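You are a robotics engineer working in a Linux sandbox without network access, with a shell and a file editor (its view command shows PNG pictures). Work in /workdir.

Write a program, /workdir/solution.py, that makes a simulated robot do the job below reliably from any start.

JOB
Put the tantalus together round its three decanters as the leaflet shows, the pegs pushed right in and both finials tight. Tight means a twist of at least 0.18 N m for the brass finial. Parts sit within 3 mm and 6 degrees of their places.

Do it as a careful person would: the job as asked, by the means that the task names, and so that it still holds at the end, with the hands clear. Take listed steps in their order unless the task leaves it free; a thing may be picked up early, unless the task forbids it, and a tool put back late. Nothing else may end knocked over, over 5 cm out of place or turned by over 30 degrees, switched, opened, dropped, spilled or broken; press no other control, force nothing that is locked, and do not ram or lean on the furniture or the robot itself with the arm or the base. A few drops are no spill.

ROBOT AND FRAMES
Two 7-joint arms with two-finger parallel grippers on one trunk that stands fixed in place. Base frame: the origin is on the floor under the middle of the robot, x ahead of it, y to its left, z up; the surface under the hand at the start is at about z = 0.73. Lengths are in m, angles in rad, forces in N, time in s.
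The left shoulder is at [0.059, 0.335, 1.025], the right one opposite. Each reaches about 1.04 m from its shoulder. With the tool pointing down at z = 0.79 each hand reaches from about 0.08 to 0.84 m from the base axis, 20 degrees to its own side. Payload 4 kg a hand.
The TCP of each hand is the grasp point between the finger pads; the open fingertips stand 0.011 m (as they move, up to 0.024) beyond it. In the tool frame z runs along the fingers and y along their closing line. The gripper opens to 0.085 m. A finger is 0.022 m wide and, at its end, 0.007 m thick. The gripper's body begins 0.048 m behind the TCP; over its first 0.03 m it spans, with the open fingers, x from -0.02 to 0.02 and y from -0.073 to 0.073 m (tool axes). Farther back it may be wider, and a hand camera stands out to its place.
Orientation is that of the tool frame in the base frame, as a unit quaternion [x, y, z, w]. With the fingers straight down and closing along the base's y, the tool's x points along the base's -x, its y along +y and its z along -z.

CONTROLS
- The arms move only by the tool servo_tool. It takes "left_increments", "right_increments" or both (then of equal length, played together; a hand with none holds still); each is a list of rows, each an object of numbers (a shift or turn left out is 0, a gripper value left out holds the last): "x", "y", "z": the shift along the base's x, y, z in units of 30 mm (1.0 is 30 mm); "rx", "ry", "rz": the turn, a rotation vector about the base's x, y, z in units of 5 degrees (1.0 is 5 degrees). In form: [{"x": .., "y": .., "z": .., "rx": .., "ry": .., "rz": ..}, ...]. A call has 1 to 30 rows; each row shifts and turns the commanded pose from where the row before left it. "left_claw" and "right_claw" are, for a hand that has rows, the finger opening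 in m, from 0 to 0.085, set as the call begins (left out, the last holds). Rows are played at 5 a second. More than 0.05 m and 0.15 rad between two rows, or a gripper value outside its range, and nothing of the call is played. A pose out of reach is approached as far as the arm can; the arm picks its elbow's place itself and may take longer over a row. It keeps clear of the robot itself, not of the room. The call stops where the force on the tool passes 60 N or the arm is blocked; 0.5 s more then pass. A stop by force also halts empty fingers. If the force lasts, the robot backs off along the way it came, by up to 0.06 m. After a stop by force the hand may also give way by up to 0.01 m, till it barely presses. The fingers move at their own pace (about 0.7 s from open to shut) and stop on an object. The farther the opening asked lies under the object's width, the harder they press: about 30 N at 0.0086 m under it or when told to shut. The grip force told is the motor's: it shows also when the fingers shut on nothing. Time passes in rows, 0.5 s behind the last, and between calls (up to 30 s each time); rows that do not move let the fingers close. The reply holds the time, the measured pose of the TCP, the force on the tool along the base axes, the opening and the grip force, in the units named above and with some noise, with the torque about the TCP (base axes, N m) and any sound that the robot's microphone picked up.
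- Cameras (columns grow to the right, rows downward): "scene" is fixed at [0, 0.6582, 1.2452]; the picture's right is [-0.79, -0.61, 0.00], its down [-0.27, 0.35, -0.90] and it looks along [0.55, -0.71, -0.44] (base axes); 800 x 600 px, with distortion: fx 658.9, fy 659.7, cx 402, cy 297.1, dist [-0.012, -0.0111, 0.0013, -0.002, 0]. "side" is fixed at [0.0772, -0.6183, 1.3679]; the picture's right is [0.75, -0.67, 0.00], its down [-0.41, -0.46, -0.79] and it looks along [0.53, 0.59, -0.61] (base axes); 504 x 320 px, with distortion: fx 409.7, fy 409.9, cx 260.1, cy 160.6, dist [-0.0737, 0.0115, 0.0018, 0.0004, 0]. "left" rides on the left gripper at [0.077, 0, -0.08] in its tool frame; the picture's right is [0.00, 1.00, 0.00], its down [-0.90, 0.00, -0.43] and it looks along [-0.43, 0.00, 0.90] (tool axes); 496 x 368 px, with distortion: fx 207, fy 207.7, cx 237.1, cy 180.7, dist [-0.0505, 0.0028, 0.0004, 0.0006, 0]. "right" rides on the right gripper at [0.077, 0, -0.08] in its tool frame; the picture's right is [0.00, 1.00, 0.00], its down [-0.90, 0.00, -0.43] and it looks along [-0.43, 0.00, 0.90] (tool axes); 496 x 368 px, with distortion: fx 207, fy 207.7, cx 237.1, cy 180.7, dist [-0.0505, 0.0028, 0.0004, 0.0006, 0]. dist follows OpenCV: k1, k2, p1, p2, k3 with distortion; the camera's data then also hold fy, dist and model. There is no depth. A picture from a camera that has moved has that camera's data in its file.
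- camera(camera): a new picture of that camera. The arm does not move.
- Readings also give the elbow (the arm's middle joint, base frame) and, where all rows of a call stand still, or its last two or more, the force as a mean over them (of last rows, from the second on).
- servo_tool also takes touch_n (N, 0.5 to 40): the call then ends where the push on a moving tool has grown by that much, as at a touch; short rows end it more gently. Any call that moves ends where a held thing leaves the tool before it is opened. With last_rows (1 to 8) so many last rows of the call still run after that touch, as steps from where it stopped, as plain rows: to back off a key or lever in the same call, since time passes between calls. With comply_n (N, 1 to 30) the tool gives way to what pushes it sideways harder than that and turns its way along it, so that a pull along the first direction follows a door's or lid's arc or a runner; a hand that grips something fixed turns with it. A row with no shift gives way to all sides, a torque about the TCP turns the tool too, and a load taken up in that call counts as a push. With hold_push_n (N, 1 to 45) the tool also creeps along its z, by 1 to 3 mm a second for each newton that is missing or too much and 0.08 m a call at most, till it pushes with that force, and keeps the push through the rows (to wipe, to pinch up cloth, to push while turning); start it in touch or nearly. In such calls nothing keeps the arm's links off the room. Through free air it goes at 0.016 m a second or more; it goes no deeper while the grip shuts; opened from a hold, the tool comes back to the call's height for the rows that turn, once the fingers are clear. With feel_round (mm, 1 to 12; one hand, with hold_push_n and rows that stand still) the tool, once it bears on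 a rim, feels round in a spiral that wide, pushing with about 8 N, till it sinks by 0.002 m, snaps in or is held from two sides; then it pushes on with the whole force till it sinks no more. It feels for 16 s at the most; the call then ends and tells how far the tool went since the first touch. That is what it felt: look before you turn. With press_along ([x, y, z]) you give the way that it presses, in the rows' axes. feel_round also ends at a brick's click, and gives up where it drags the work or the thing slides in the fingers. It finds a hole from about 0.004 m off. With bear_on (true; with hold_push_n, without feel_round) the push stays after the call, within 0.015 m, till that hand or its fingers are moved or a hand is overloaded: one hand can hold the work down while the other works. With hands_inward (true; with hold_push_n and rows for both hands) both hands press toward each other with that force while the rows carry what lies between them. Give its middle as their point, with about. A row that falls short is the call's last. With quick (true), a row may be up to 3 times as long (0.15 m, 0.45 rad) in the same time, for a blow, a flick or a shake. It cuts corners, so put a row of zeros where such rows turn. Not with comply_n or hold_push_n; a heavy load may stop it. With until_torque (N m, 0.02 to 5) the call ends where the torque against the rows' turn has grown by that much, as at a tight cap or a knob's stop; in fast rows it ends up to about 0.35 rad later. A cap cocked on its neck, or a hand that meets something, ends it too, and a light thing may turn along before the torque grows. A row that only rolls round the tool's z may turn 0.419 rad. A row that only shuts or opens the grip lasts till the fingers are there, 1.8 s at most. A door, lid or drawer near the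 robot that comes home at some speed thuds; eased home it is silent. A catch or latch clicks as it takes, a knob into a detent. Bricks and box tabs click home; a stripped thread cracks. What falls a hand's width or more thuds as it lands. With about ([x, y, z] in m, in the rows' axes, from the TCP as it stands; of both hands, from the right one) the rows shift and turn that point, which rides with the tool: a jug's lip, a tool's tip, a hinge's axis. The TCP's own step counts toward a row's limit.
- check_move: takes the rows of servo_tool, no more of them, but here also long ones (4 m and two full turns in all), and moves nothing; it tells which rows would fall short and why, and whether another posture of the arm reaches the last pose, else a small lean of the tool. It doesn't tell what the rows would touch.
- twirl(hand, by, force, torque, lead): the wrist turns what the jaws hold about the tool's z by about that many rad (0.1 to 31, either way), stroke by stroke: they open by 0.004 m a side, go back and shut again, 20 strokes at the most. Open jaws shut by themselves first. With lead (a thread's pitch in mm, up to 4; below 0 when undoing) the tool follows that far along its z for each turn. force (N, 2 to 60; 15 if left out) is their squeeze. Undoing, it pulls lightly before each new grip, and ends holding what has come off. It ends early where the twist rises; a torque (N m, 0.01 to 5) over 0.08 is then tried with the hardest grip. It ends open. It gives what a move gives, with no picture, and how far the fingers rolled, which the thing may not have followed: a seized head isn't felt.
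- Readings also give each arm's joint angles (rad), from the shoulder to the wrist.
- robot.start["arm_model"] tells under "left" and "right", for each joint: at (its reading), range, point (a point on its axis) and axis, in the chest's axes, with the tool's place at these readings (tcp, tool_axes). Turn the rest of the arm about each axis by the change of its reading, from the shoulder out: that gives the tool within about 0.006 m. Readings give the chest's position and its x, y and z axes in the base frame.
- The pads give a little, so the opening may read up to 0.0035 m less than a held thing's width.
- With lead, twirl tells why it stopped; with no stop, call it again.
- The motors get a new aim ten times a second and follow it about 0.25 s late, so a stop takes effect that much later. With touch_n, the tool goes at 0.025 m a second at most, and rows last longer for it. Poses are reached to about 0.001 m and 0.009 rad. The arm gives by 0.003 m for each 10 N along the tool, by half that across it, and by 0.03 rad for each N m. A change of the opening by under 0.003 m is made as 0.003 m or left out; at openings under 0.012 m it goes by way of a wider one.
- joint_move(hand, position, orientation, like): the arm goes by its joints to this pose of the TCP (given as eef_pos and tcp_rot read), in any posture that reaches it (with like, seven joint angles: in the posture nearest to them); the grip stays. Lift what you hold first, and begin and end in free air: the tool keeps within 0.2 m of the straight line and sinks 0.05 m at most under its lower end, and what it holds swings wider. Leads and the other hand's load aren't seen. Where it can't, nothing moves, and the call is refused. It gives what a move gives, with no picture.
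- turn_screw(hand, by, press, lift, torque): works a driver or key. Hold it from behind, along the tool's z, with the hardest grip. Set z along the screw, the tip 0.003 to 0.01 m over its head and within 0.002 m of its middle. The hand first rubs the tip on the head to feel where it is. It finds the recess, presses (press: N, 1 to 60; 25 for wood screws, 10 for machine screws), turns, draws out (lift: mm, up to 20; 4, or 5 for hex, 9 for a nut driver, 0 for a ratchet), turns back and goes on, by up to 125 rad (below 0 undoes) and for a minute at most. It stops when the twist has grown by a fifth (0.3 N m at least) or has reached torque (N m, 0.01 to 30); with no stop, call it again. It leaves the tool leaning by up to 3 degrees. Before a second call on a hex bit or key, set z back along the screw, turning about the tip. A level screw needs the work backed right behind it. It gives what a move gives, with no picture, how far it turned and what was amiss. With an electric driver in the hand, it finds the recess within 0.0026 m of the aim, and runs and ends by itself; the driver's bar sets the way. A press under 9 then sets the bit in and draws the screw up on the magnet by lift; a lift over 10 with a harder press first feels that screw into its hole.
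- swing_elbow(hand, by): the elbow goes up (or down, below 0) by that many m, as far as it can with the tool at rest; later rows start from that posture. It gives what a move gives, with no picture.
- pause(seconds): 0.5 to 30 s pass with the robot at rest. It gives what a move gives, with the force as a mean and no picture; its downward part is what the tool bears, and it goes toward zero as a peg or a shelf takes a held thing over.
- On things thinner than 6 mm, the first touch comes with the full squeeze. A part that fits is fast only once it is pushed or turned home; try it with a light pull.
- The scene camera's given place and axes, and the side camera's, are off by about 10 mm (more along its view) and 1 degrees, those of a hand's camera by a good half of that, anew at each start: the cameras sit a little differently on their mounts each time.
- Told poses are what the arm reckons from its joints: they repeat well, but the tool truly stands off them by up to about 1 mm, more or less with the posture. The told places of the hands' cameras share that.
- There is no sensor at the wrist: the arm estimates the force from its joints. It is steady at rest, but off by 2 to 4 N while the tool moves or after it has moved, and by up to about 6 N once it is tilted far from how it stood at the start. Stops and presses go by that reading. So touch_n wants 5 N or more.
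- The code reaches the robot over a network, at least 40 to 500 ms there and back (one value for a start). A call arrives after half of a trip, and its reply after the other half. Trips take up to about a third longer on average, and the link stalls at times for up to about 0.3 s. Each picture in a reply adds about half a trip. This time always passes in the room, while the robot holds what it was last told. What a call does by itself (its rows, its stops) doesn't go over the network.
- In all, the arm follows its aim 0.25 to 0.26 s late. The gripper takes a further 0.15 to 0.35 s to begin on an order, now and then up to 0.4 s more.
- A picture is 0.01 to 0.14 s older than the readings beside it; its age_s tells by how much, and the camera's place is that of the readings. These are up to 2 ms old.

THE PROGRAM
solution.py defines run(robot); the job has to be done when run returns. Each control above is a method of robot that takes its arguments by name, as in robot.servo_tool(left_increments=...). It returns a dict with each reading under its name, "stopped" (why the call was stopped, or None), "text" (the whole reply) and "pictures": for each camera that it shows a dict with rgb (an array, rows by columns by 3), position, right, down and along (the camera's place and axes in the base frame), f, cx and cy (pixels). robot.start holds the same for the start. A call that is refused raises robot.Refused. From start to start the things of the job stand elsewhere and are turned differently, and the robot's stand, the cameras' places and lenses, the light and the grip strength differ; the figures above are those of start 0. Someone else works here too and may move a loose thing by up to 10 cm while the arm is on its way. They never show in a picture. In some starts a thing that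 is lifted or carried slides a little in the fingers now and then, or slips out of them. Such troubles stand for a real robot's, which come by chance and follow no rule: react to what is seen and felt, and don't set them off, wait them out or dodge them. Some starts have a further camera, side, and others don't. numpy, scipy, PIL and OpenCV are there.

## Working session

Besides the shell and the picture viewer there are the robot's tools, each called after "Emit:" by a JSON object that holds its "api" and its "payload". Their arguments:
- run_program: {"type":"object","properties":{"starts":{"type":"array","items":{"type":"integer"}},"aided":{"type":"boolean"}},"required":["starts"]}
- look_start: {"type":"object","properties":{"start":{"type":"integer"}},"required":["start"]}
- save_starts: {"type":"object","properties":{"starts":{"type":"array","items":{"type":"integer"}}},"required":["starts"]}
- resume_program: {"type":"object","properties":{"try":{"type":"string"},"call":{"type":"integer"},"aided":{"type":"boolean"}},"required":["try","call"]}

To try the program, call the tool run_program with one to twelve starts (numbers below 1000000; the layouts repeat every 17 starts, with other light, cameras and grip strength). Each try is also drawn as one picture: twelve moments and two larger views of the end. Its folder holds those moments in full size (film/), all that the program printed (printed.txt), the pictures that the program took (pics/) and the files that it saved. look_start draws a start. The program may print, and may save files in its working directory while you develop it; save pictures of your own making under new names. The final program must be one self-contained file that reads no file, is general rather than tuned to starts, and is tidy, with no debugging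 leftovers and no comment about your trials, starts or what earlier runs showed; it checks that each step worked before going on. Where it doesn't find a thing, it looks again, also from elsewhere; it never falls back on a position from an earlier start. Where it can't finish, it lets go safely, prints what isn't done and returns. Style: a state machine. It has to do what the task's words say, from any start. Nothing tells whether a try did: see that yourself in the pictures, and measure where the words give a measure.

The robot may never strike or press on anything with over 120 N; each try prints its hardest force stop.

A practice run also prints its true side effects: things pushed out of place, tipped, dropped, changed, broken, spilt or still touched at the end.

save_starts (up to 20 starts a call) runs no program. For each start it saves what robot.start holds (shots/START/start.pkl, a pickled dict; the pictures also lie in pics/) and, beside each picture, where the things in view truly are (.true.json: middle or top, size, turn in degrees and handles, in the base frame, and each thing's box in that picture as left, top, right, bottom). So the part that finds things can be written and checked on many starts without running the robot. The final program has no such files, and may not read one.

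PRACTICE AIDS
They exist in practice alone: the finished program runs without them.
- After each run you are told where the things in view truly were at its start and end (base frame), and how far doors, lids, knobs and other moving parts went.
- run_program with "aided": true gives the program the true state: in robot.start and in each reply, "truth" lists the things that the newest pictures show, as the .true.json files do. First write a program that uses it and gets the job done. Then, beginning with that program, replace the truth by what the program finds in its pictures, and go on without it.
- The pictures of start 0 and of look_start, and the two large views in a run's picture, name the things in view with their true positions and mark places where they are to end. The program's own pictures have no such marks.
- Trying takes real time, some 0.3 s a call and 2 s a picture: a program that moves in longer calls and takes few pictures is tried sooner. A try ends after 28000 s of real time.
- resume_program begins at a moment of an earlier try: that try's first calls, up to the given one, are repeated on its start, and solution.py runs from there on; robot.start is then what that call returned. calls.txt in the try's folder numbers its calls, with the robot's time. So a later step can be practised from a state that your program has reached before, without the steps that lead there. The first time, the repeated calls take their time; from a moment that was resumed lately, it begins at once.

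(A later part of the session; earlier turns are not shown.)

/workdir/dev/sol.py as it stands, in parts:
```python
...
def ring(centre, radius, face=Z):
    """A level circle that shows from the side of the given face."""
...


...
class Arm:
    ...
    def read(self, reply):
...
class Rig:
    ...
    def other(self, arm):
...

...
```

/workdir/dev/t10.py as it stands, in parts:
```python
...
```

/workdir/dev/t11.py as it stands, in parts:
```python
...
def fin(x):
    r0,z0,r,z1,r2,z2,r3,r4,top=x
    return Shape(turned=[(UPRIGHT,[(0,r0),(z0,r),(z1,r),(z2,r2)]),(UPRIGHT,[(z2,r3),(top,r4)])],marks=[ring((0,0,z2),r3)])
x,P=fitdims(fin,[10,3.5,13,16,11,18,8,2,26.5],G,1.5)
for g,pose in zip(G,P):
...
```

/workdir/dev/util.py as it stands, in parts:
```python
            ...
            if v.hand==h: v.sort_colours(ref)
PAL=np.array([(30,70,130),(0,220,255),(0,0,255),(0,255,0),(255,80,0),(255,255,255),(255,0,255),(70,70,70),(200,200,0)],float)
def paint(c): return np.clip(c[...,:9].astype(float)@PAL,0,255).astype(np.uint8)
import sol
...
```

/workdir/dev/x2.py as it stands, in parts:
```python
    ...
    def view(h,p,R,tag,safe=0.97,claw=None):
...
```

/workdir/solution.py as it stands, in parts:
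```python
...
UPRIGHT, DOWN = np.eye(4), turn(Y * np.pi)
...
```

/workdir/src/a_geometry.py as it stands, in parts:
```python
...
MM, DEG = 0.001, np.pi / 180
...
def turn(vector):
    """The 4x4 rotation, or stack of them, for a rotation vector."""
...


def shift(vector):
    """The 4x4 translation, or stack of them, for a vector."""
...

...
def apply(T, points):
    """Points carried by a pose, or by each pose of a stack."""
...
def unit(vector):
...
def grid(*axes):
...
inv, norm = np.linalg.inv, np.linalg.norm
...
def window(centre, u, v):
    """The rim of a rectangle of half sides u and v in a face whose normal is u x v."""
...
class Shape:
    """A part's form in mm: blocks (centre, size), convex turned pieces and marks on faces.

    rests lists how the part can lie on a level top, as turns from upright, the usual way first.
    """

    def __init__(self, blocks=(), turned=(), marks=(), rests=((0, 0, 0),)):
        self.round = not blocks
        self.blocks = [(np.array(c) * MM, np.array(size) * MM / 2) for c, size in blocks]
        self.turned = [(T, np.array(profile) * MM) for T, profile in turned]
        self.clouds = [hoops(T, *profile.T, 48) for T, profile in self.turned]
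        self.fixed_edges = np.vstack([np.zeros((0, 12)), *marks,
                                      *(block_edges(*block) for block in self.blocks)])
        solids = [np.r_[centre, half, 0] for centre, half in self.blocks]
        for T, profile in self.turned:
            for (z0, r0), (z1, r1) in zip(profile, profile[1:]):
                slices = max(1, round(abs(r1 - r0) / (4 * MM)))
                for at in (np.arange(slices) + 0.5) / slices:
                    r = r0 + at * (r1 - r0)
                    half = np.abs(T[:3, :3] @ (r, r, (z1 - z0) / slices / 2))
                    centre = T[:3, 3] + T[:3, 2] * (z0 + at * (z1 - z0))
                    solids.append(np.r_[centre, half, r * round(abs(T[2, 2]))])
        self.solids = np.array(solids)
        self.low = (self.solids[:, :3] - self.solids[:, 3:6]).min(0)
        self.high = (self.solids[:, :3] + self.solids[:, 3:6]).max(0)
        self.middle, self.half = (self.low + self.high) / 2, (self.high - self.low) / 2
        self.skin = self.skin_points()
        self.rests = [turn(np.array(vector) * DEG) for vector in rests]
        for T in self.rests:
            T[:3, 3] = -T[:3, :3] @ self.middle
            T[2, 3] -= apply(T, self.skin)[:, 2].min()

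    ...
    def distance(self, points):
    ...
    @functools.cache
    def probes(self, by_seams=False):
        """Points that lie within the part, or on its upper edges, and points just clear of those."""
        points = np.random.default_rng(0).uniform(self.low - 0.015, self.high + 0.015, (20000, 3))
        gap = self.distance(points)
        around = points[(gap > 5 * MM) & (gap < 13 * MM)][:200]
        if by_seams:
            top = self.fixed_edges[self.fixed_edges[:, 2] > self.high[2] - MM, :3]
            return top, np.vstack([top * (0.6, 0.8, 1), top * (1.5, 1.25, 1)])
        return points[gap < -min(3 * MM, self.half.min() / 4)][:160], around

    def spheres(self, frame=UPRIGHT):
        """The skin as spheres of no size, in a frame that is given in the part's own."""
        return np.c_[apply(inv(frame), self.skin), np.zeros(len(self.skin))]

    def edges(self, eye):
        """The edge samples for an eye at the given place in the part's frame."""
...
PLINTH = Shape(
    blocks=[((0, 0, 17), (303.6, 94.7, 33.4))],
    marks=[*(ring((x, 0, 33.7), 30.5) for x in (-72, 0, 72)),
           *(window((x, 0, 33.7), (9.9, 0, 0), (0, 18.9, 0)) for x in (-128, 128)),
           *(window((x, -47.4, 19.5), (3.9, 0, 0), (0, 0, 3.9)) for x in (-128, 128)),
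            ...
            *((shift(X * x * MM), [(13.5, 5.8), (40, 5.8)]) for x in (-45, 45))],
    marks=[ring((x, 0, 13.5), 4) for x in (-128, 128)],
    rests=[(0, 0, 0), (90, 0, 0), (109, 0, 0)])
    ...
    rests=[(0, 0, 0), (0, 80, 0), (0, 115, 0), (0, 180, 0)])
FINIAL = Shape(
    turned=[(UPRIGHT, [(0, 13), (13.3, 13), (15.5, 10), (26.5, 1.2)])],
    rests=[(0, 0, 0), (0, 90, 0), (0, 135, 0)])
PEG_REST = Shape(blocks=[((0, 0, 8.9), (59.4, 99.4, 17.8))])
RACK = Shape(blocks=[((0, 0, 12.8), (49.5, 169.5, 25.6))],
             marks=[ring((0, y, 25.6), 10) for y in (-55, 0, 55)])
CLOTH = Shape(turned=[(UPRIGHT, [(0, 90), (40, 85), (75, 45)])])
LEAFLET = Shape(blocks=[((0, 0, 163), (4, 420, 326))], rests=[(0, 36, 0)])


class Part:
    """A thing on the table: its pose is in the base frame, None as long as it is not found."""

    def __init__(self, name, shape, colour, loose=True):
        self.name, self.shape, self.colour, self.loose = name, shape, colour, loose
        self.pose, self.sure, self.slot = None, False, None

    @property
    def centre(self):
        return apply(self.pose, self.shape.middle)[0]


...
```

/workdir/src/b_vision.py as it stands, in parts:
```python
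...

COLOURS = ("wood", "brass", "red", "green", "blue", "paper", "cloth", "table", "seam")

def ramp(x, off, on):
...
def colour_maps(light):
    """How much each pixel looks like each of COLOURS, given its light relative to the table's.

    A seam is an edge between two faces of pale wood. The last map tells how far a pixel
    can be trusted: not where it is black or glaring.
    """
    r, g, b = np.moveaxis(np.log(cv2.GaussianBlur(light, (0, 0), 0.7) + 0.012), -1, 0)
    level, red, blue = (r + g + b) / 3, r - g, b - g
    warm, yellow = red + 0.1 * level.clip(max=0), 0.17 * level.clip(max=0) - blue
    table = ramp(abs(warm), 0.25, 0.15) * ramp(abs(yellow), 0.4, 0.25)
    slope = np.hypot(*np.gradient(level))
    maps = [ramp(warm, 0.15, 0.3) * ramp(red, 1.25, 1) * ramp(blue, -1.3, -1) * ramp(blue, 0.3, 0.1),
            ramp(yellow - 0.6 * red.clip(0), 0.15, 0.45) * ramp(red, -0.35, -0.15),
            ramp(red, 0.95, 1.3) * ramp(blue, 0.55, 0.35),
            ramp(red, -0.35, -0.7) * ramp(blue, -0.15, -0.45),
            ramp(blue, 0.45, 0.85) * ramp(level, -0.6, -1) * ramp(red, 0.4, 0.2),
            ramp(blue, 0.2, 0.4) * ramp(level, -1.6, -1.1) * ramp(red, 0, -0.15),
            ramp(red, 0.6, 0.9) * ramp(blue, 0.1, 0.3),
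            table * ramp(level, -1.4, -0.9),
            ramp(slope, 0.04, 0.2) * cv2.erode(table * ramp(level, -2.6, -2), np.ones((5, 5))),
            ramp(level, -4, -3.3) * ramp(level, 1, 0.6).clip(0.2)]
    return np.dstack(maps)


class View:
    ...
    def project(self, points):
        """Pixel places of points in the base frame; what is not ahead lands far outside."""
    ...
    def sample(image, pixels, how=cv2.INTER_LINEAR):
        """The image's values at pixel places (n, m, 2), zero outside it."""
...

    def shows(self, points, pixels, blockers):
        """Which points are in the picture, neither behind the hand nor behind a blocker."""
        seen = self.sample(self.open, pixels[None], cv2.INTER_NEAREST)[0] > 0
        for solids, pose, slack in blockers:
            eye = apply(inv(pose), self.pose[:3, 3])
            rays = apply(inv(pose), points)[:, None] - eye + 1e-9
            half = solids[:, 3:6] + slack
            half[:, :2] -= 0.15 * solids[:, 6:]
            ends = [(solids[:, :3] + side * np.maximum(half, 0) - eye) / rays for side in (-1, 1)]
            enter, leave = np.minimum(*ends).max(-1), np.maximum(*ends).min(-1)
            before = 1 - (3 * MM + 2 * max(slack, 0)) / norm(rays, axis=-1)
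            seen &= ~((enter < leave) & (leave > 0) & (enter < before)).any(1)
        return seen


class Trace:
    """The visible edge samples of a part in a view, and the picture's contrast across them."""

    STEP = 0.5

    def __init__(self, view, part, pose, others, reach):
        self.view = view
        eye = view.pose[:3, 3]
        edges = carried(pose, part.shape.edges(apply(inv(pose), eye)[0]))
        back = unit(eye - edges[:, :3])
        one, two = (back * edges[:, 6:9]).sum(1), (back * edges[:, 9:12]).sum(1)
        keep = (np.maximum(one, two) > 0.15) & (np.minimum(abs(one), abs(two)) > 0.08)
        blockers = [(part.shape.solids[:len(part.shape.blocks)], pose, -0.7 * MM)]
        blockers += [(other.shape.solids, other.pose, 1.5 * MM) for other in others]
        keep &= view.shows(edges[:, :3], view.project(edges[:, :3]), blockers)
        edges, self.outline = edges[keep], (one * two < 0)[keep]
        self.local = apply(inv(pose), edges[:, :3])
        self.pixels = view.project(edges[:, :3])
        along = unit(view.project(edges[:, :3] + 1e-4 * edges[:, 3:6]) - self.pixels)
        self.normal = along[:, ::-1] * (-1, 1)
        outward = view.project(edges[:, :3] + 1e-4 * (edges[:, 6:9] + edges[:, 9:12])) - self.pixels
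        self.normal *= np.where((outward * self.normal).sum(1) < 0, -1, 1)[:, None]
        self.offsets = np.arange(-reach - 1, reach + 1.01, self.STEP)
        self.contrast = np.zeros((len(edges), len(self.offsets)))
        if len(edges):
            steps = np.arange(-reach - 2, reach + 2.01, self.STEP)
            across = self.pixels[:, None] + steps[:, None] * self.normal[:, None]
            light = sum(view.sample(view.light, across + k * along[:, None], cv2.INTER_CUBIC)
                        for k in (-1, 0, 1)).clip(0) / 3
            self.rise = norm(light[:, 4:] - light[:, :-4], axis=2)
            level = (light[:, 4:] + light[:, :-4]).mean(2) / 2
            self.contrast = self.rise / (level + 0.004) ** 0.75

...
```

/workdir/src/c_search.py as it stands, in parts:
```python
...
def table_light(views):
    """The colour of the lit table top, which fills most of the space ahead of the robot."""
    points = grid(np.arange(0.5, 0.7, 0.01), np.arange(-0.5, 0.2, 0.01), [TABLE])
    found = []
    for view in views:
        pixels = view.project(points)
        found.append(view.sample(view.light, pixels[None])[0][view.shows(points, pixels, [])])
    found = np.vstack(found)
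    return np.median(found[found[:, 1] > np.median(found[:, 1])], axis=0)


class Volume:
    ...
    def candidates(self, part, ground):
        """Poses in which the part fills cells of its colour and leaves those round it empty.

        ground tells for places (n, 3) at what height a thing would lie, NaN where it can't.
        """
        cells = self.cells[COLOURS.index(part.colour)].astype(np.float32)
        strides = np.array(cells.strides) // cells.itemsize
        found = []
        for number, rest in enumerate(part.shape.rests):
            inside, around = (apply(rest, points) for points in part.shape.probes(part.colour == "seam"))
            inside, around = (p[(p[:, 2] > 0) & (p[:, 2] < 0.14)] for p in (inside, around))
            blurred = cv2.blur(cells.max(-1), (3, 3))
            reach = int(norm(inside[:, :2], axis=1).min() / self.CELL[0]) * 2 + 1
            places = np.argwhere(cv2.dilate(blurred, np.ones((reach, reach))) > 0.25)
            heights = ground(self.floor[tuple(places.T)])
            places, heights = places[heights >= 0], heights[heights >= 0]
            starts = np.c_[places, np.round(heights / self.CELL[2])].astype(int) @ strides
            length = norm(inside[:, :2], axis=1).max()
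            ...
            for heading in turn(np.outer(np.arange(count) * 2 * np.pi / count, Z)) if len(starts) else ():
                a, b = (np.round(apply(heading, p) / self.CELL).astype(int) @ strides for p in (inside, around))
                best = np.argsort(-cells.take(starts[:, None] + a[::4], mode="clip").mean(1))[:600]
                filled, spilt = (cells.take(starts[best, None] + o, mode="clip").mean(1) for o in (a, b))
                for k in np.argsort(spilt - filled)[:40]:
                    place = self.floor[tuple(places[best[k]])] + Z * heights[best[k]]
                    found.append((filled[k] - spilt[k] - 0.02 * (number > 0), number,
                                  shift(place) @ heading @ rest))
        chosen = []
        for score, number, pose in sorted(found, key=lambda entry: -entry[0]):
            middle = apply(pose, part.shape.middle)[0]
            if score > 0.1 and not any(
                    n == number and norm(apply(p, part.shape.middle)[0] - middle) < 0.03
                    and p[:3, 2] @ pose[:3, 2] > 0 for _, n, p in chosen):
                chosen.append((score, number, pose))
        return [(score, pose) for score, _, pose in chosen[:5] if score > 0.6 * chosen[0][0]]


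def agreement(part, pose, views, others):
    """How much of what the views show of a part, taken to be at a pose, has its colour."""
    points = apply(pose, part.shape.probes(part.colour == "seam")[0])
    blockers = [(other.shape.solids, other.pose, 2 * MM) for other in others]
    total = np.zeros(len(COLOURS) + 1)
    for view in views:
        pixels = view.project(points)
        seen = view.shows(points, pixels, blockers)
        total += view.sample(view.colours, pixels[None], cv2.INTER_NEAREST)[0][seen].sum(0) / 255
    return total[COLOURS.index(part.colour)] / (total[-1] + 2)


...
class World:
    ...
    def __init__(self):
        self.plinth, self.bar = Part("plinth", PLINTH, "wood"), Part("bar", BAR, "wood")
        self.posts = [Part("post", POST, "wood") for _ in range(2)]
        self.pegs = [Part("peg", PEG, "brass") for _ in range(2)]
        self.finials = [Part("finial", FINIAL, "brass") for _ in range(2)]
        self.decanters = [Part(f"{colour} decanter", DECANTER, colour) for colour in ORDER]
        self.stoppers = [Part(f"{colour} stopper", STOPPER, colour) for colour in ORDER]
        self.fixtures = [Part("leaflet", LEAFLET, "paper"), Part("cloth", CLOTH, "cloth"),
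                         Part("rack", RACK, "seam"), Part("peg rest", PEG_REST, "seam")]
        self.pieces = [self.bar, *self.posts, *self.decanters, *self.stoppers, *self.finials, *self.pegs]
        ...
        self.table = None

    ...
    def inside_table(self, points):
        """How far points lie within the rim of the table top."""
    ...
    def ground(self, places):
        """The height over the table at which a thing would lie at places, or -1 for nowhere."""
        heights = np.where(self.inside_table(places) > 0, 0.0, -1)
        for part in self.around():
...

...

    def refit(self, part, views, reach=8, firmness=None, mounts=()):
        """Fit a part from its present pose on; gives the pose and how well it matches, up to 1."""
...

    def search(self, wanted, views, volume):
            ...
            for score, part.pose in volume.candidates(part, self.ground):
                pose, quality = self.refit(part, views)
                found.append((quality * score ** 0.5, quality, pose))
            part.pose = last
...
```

View /workdir/view/a.png

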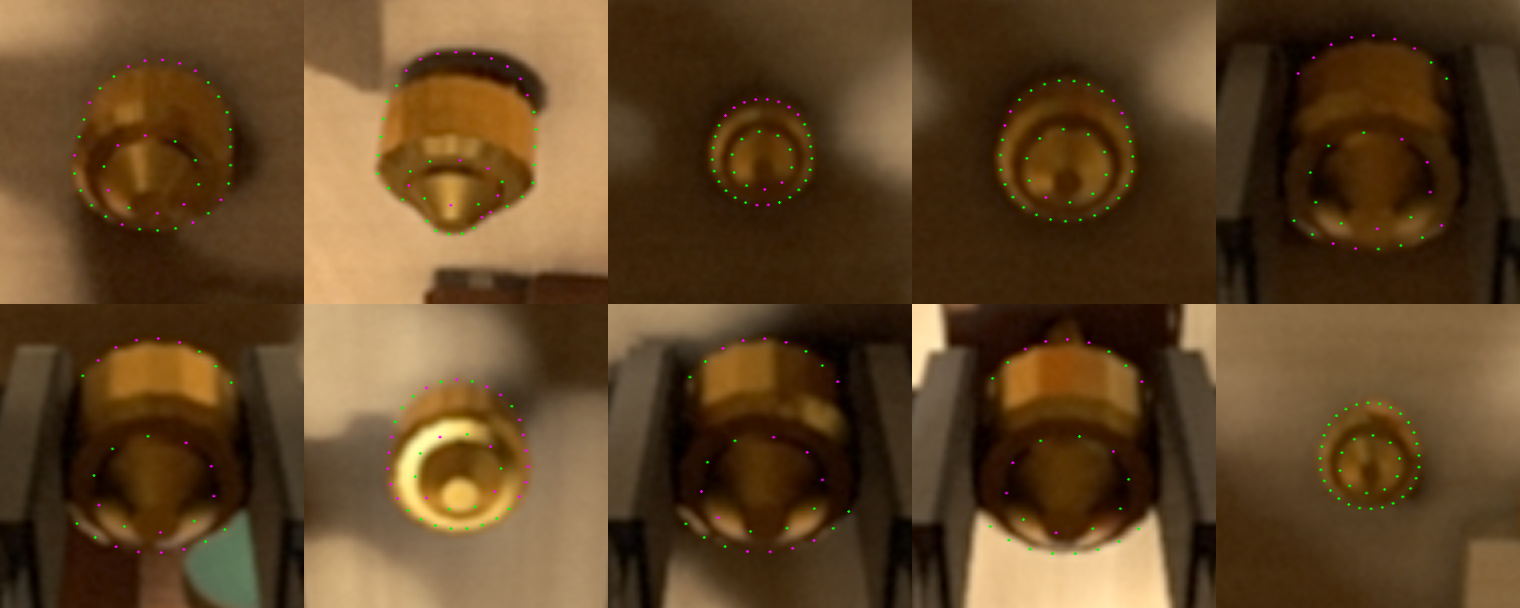

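```bash
cd /workdir/dev && python3 - <<'E'
s=open('t11.py').read()
s=s.replace("r0,z0,r,z1,r2,z2,r3,r4,top=x","z0,r,z1,r2,z2,r3,r4,top,z3=x").replace("[(UPRIGHT,[(0,r0),(z0,r),(z1,r),(z2,r2)]),(UPRIGHT,[(z2,r3),(top,r4)])],marks=[ring((0,0,z2),r3)]","[(UPRIGHT,[(0,7),(z0,7)]),(UPRIGHT,[(z0,r),(z1,r),(z2,r2)]),(UPRIGHT,[(z2,r3),(top,r4)])],marks=[ring((0,0,z2),z3)]").replace("[10,3.5,13,16,11,18,8,2,26.5]","[5,12.9,15.5,11,18.5,7.5,2.5,26,8.5]")
open('t11.py','w').write(s)
E
python3 t11.py | head -3
```

```text
x [ 6.3 13.  16.4 10.7 19.   8.7  3.6 25.7  8. ] sd [0.2 0.1 0.2 0.2 0.2 1.2 0.7 0.5 0.1] n 338 inl 0.7
   moved [ 0.5  0.6  0.  -0.   0.  -0. ]
   moved [-0.2 -0.3  0.3 -0.  -0.   0. ]
```

View /workdir/view/a.png

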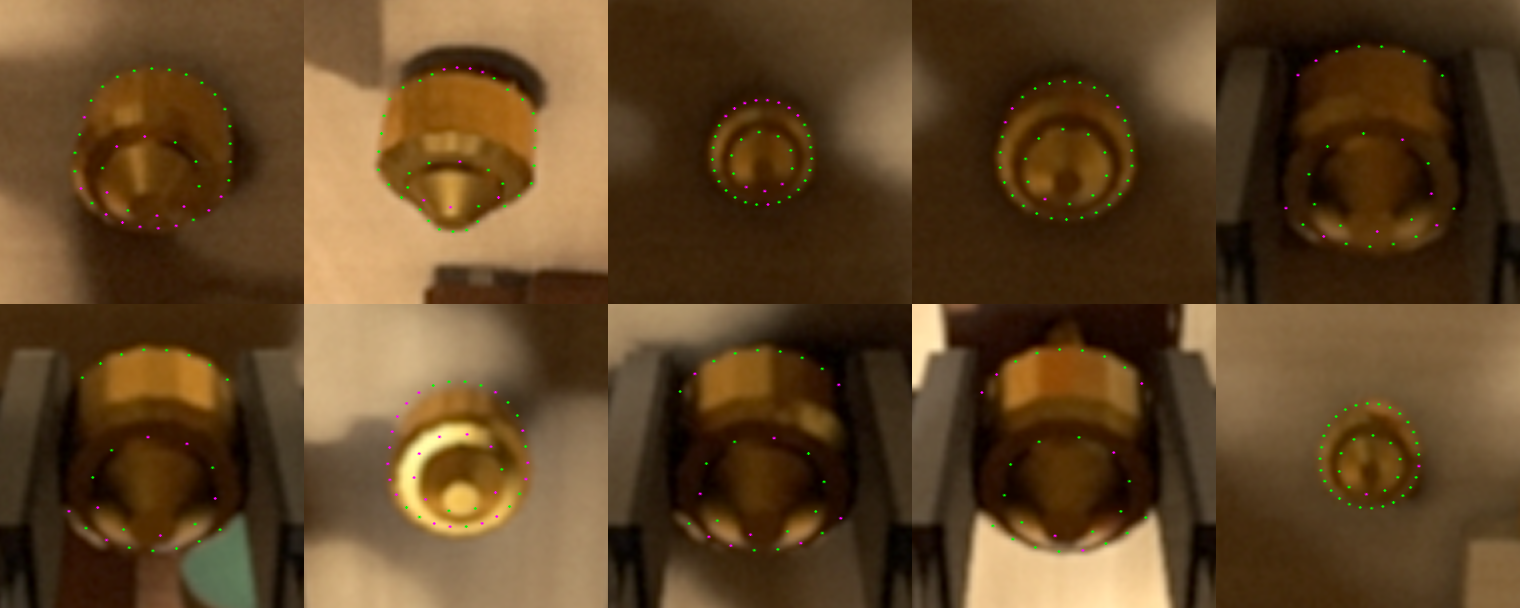

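```bash
cd /workdir && python3 - <<'E'
p='src/a_geometry.py'; s=open(p).read()
a=s.index('FINIAL = Shape('); b=s.index('class Part')
s=s[:a]+'''FINIAL = Shape(
    turned=[(UPRIGHT, [(0, 7), (6.2, 7)]), (UPRIGHT, [(6.2, 13), (16.4, 13), (19, 10.7)]),
            (UPRIGHT, [(19, 8), (26, 3)])],
    marks=[ring((0, 0, 19), 8)],
    rests=[(0, 0, 0), (0, 48, 0), (0, 90, 0), (0, 138, 0)])
PEG_REST = Shape(blocks=[((0, 0, 8.9), (59.4, 99.4, 17.8))])
RACK = Shape(blocks=[((0, 0, 12.8), (49.5, 169.5, 25.6))], holes=[(0, y, 10) for y in (-55, 0, 55)])
LEAFLET = Shape(blocks=[((0, 0, 163), (4, 420, 326))], rests=[(0, 36, 0)])


'''+s[b:]
s=s.replace("def __init__(self, blocks=(), turned=(), marks=(), rests=((0, 0, 0),)):\n        self.round = not blocks\n","def __init__(self, blocks=(), turned=(), marks=(), holes=(), rests=((0, 0, 0),)):\n        self.round, self.holes = not blocks, np.reshape(holes, (-1, 3)) * MM\n        marks = [*marks, *(ring((x, y, blocks[0][1][2]), radius) for x, y, radius in holes)]\n")
s=s.replace('''    """A part's form in mm: blocks (centre, size), convex turned pieces and marks on faces.

    rests lists how''','''    """A part's form in mm: blocks (centre, size), convex turned pieces and marks on faces.

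    holes (x, y, radius) are sunk into the first block. rests lists how''')
s=s.replace('''    marks=[*(ring((x, 0, 33.7), 30.5) for x in (-72, 0, 72)),
           *(window(''','''    holes=[(x, 0, 30.5) for x in (-72, 0, 72)],
    marks=[*(window(''').replace("((0, 0, 17), (303.6, 94.7, 33.4))","((0, 0, 16.85), (303.6, 94.7, 33.7))")
s=s.replace("marks=[ring((x, 0, 13.5), 4) for x in (-128, 128)],","holes=[(x, 0, 4) for x in (-128, 128)],")
a=s.index('    def probes('); b=s.index('    def spheres(')
s=s[:a]+'''    def probes(self, colour):
        """Points that show the part's colour, and points close by that should not."""
        points = np.random.default_rng(0).uniform(self.low - 0.015, self.high + 0.015, (20000, 3))
        gap = self.distance(points)
        for x, y, radius in self.holes:
            gap = np.maximum(gap, np.minimum(radius - norm(points[:, :2] - (x, y), axis=1), 10 * MM))
        inside, around = points[gap < -min(3 * MM, self.half.min() / 4)], points[abs(gap - 9 * MM) < 4 * MM]
        if colour == "seam":
            inside = self.fixed_edges[self.fixed_edges[:, 2] > self.high[2] - MM, :3]
            around = np.vstack([inside * (0.6, 0.8, 1), inside * (1.5, 1.25, 1)])
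        if colour == "paper":
            inside = grid([0], np.linspace(-0.2, 0.2, 41), (0.008, 0.018, 0.04))
            around = np.vstack([inside[::3] - (0.012, 0, 0.012), grid([0], (-0.22, 0.22), [0.01] * 10)])
        return inside[:160], around[:200]

'''+s[b:]
open(p,'w').write(s)

p='src/b_vision.py'; s=open(p).read()
s=s.replace('"paper", "cloth", "table"','"paper", "table"').replace("            ramp(red, 0.6, 0.9) * ramp(blue, 0.1, 0.3),\n","")
a=s.index('    def shows('); b=s.index('class Trace')
s=s[:a]+'''    def shows(self, points, pixels, others=(), slack=1.5 * MM):
        """Which points are in the picture, neither behind the hand nor behind another part."""
        seen = self.sample(self.open, pixels[None], cv2.INTER_NEAREST)[0] > 0
        eye = self.pose[:3, 3]
        sight = unit(points - eye)
        for part in others:
            if (norm(np.cross(sight, part.centre - eye), axis=1)[seen] < norm(part.shape.half)).any():
                seen &= ~hidden(points, eye, part.shape.solids, part.pose, slack)
        return seen


def hidden(points, eye, solids, pose, slack):
    """Which points lie behind solids at a pose, these taken to be larger by a slack."""
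    eye = apply(inv(pose), eye)
    rays = apply(inv(pose), points)[:, None] - eye + 1e-9
    half = solids[:, 3:6] + slack
    half[:, :2] -= 0.15 * solids[:, 6:]
    ends = [(solids[:, :3] + side * np.maximum(half, 0) - eye) / rays for side in (-1, 1)]
    enter, leave = np.minimum(*ends).max(-1), np.maximum(*ends).min(-1)
    before = 1 - (3 * MM + 2 * max(slack, 0)) / norm(rays, axis=-1)
    return ((enter < leave) & (leave > 0) & (enter < before)).any(1)


'''+s[b:]
s=s.replace('''        blockers = [(part.shape.solids[:len(part.shape.blocks)], pose, -0.7 * MM)]
        blockers += [(other.shape.solids, other.pose, 1.5 * MM) for other in others]
        keep &= view.shows(edges[:, :3], view.project(edges[:, :3]), blockers)
''','''        keep &= view.shows(edges[:, :3], view.project(edges[:, :3]), others)
        keep &= ~hidden(edges[:, :3], eye, part.shape.solids[:len(part.shape.blocks)], pose, -0.7 * MM)
''')
s=s.replace('''    @property
    def pose(self):
        return self.told @ self.mount
''','''    @property
    def pose(self):
        return self.told @ self.mount
''')
open(p,'w').write(s)

p='src/c_search.py'; s=open(p).read()
s=s.replace("view.shows(points, pixels, [])","view.shows(points, pixels)")
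s=s.replace('part.shape.probes(part.colour == "seam")','part.shape.probes(part.colour)')
s=s.replace('''    blockers = [(other.shape.solids, other.pose, 2 * MM) for other in others]
''','').replace("seen = view.shows(points, pixels, blockers)","seen = view.shows(points, pixels, others)")
s=s.replace('''        self.fixtures = [Part("leaflet", LEAFLET, "paper"), Part("cloth", CLOTH, "cloth"),
                         Part("rack", RACK, "seam"), Part("peg rest", PEG_REST, "seam")]''','''        self.fixtures = [Part("leaflet", LEAFLET, "paper"), Part("rack", RACK, "seam"),
                         Part("peg rest", PEG_REST, "seam")]''')
s=s.replace('''                pose, quality = self.refit(part, views)
''','''                pose, quality = self.refit(part, self.best_views(part, views))
''')
s=s.replace('''    def refit(self''','''    def best_views(self, part, views, count=5):
        """The views that show the most of a part."""
        points, others = apply(part.pose, part.shape.probes(part.colour)[0][::4]), self.around(part)
        return sorted(views, key=lambda view: -view.shows(points, view.project(points), others).mean()
                      / norm(view.pose[:3, 3] - part.centre))[:count]

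    def refit(self''')
s=s.replace("heights = np.where(self.inside_table(places) > 0, 0.0, -1)","heights = np.where(self.inside_table(places) > -15 * MM, 0.0, -1)")
a=s.index("        found = []\n        for number, rest"); b=s.index("        chosen = []")
s=s[:a]+'''        reach = 2 * int(part.shape.half.min() / self.CELL[0] + 1) + 1
        if part.shape is LEAFLET:
            places = np.argwhere(cells[..., 12] > 0.15)
        else:
            places = np.argwhere(cv2.dilate(cells[..., :5].max(-1), np.ones((reach, reach))) > 0.25)
        heights = ground(self.floor[tuple(places.T)])
        places, heights = places[heights >= 0], heights[heights >= 0]
        starts = np.c_[places, np.round(heights / self.CELL[2])].astype(int) @ strides
        found = []
        for number, rest in enumerate(part.shape.rests):
            inside, around = (apply(rest, points) for points in part.shape.probes(part.colour))
            inside, around = (p[(p[:, 2] > -3 * MM) & (p[:, 2] < 0.14)] for p in (inside, around))
            length = norm(inside[:, :2], axis=1).max()
            count = 1 if part.shape.round and abs(rest[2, 2]) > 0.99 else int(np.clip(length / 2 / MM, 16, 90))
            for heading in turn(np.outer(np.arange(count) * 2 * np.pi / count, Z)):
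                a, b = (np.round(apply(heading, p) / self.CELL).astype(int) @ strides for p in (inside, around))

                def scores(which, every):
                    filled, spilt = (cells.take(starts[which, None] + o[::every], mode="clip") for o in (a, b))
                    return filled.mean(1) - spilt.mean(1)

                best = np.argsort(-scores(slice(None), 7))[:150]
                for score, k in sorted(zip(scores(best, 1), best), reverse=True)[:20]:
                    place = self.floor[tuple(places[k])] + Z * heights[k]
                    found.append((score, number, place, heading @ rest))
        chosen = []
        for score, number, place, way in sorted(found, key=lambda entry: -entry[0])[:400]:
            if score > 0.1 and not any(n == number and norm(p - place) < 0.03 and w[:, 2] @ way[:, 2] > 0
                                       for _, n, p, w in chosen):
                chosen.append((score, number, place, way))
        return [(score, shift(place) @ way) for score, _, place, way in chosen[:5]
                if score > 0.7 * chosen[0][0]]


'''+s[s.index("def agreement("):]
open(p,'w').write(s)
E
cd dev && sed -i 's/(255,255,255),(255,0,255),(70,70,70)/(255,255,255),(70,70,70)/; s/c\[...,:9\]/c[...,:8]/' util.py && python3 t10.py 0 8
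```

```text
0 table [ 0.28 -0.9 ] [0.99 0.35] plinth 0.46 0.84 [-0.1  0.4 -0.1] 0.1 1.4
    leaflet | 0.56 q0.71 [3.4 0.2 0. ] 0.1 | 0.51 q0.68 [ 1.6 39.8  0. ] 0.1 | 0.45 q0.62 [  1.7 -19.2   0. ] 0.0
    rack | 0.33 q0.59 [-0.2  0.1  0. ] 0.1
    peg rest | 0.19 q0.38 [1.9 0.2 0. ] 0.2 | 0.05 q0.12 [-84.7 228.9   0. ] 2.9 | 0.05 q0.11 [ -55.3 -574.3    0. ] 0.6
    bar | 0.66 q0.88 [-0.4  0.6  0. ] 0.1 | 0.49 q0.67 [-0.6 33.   0. ] 0.0 | 0.45 q0.64 [ 9.4 12.1 -9. ] 90.0
    post | 0.61 q0.85 [-0.6  0.8 -0.5] 0.4 | 0.50 q0.75 [ 0.7  0.7 -0.5] 179.7 | 0.49 q0.77 [-0.5  0.6 -0.5] 0.2
    post | 0.49 q0.77 [-0.5  0.6 -0.5] 0.2 | 0.22 q0.36 [ 76.5 142.8  34.1] 86.5 | 0.20 q0.32 [ 80.7 236.1  43.1] 82.2
    green decanter | 0.61 q0.83 [0.6 1.  0. ] 0.0 | 0.32 q0.50 [ -0.8  -0.8 -38.2] 90.0
    red decanter | 0.57 q0.78 [0.1 0.3 0. ] 0.0 | 0.28 q0.46 [-25.   32.9 -38.2] 90.0 | 0.27 q0.43 [ -1.6 -11.8 -38.2] 90.0
    blue decanter | 0.53 q0.73 [-0.7  0.4  0. ] 0.0 | 0.23 q0.36 [ -8.6 -14.7 -38.2] 90.0 | 0.22 q0.34 [ 21.9  17.6 -38.2] 90.0
    green stopper | 0.75 q0.94 [-0.5  0.3  0. ] 0.0 | 0.57 q0.70 [-3.9  4.2  0. ] 180.0 | 0.33 q0.49 [-3.2 15.7 -5.5] 115.0
    red stopper | 0.72 q0.84 [-0.8  0.6  0. ] 0.0 | 0.48 q0.61 [1.9 1.5 0. ] 180.0
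    blue stopper | 0.76 q0.87 [-0.2  0.2  0. ] 0.0 | 0.47 q0.57 [5.2 1.5 0. ] 180.0 | 0.47 q0.64 [-6.3  6.5 -5.5] 115.0
    finial | 0.80 q0.92 [-0.5  0.6  0. ] 0.0 | 0.79 q0.89 [-0.4  2.  -1.3] 138.0 | 0.68 q0.79 [-0.8  1.7  0. ] 90.0
    finial | 0.66 q0.80 [-1.   0.3  0. ] 0.0 | 0.65 q0.77 [-1.1  0.9 -1.3] 138.0 | 0.62 q0.73 [1.  1.3 1.2] 48.0
    peg | 0.65 q0.87 [0.5 0.1 2.7] 1.9 | 0.64 q0.87 [0.7 0.3 2.8] 2.0 | 0.24 q0.37 [-36.3   2.1  27.8] 90.0
    peg | 0.64 q0.87 [0.7 0.3 2.8] 2.0 | 0.36 q0.57 [-11.9   1.6   1.8] 175.7
    t 11.8
8 table [ 0.39 -0.9 ] [1.07 0.29] plinth 0.58 0.86 [ 0.8 -0.5 -0.1] 0.6 2.2
    leaflet | 0.51 q0.61 [4.8 1.6 0. ] 0.3 | 0.43 q0.56 [ 8.1 55.1  0. ] 0.2 | 0.38 q0.49 [  1.9 -70.4   0. ] 1.1
    rack | 0.42 q0.71 [0.9 0.1 0. ] 0.2
    peg rest | 0.32 q0.63 [0.5 0.2 0. ] 0.2 | 0.17 q0.39 [-25.4 203.2  29.7] 7.7 | 0.12 q0.28 [-19.1  18.9   0. ] 89.9
    bar | 0.63 q0.82 [ 1.  -0.1  0. ] 0.3 | 0.46 q0.64 [  2.8 -36.1   0. ] 0.3 | 0.45 q0.63 [-0.5 34.9  0. ] 0.3
    post | 0.68 q0.90 [-0.3 -0.7 -0.5] 0.0 | 0.68 q0.94 [ 0.5 -0.  -0.5] 0.4 | 0.56 q0.79 [ 1.1 -1.2 -0.5] 180.0
    post | 0.68 q0.94 [ 0.5 -0.  -0.5] 0.4 | 0.51 q0.77 [-21.9  -3.9  -0.5] 179.6 | 0.41 q0.58 [-16.7  -6.3 -10.7] 179.9
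    green decanter | 0.68 q0.89 [ 1.7 -0.3  0. ] 0.0 | 0.37 q0.55 [ 33.5  24.2 -38.2] 90.0 | 0.30 q0.45 [  3.5   1.1 -38.2] 90.0
    red decanter | 0.47 q0.68 [ 1.1 -0.2  0. ] 0.0 | 0.24 q0.41 [ 16.5   5.8 -38.2] 90.0 | 0.22 q0.36 [-15.9 -16.5 -38.2] 90.0
    blue decanter | 0.64 q0.86 [ 1.5 -0.4  0. ] 0.0 | 0.33 q0.51 [ 21.   29.4 -38.2] 90.0 | 0.28 q0.43 [ -9.5   0.2 -38.2] 90.0
    green stopper | 0.82 q0.92 [-0.1  0.  -0.5] 113.4 | 0.45 q0.57 [ 1.4 -1.4 -7.3] 137.5 | 0.41 q0.52 [-0.7  2.2 -7.3] 56.3
    red stopper | 0.66 q0.76 [0.4 0.  0. ] 0.0 | 0.45 q0.55 [-0.6 -0.6  0. ] 180.0
    blue stopper | 0.62 q0.75 [1.7 0.2 0. ] 0.0 | 0.48 q0.57 [ 4.  -0.7  0. ] 180.0 | 0.36 q0.51 [-5.8  6.2 -5.5] 115.0
    finial | 0.78 q0.87 [-0.3  0.2 -1.3] 138.0 | 0.78 q0.88 [-0.1 -0.   0. ] 90.0 | 0.70 q0.79 [1.5 2.6 0. ] 90.0
    finial | 0.59 q0.71 [-0.4  1.6 -1.3] 138.0 | 0.57 q0.67 [0.4 1.1 1.2] 48.0 | 0.57 q0.69 [-0.2  0.9  0. ] 90.0
    peg | 0.66 q0.90 [1.4 0.1 1.4] 1.4 | 0.56 q0.76 [-8.6  0.1  1.6] 1.2 | 0.28 q0.44 [-40.8   4.4  27.8] 90.0
    peg | 0.56 q0.76 [-8.6  0.1  1.6] 1.2 | 0.20 q0.30 [-34.2  -2.   27.8] 90.0
    t 12.7
```

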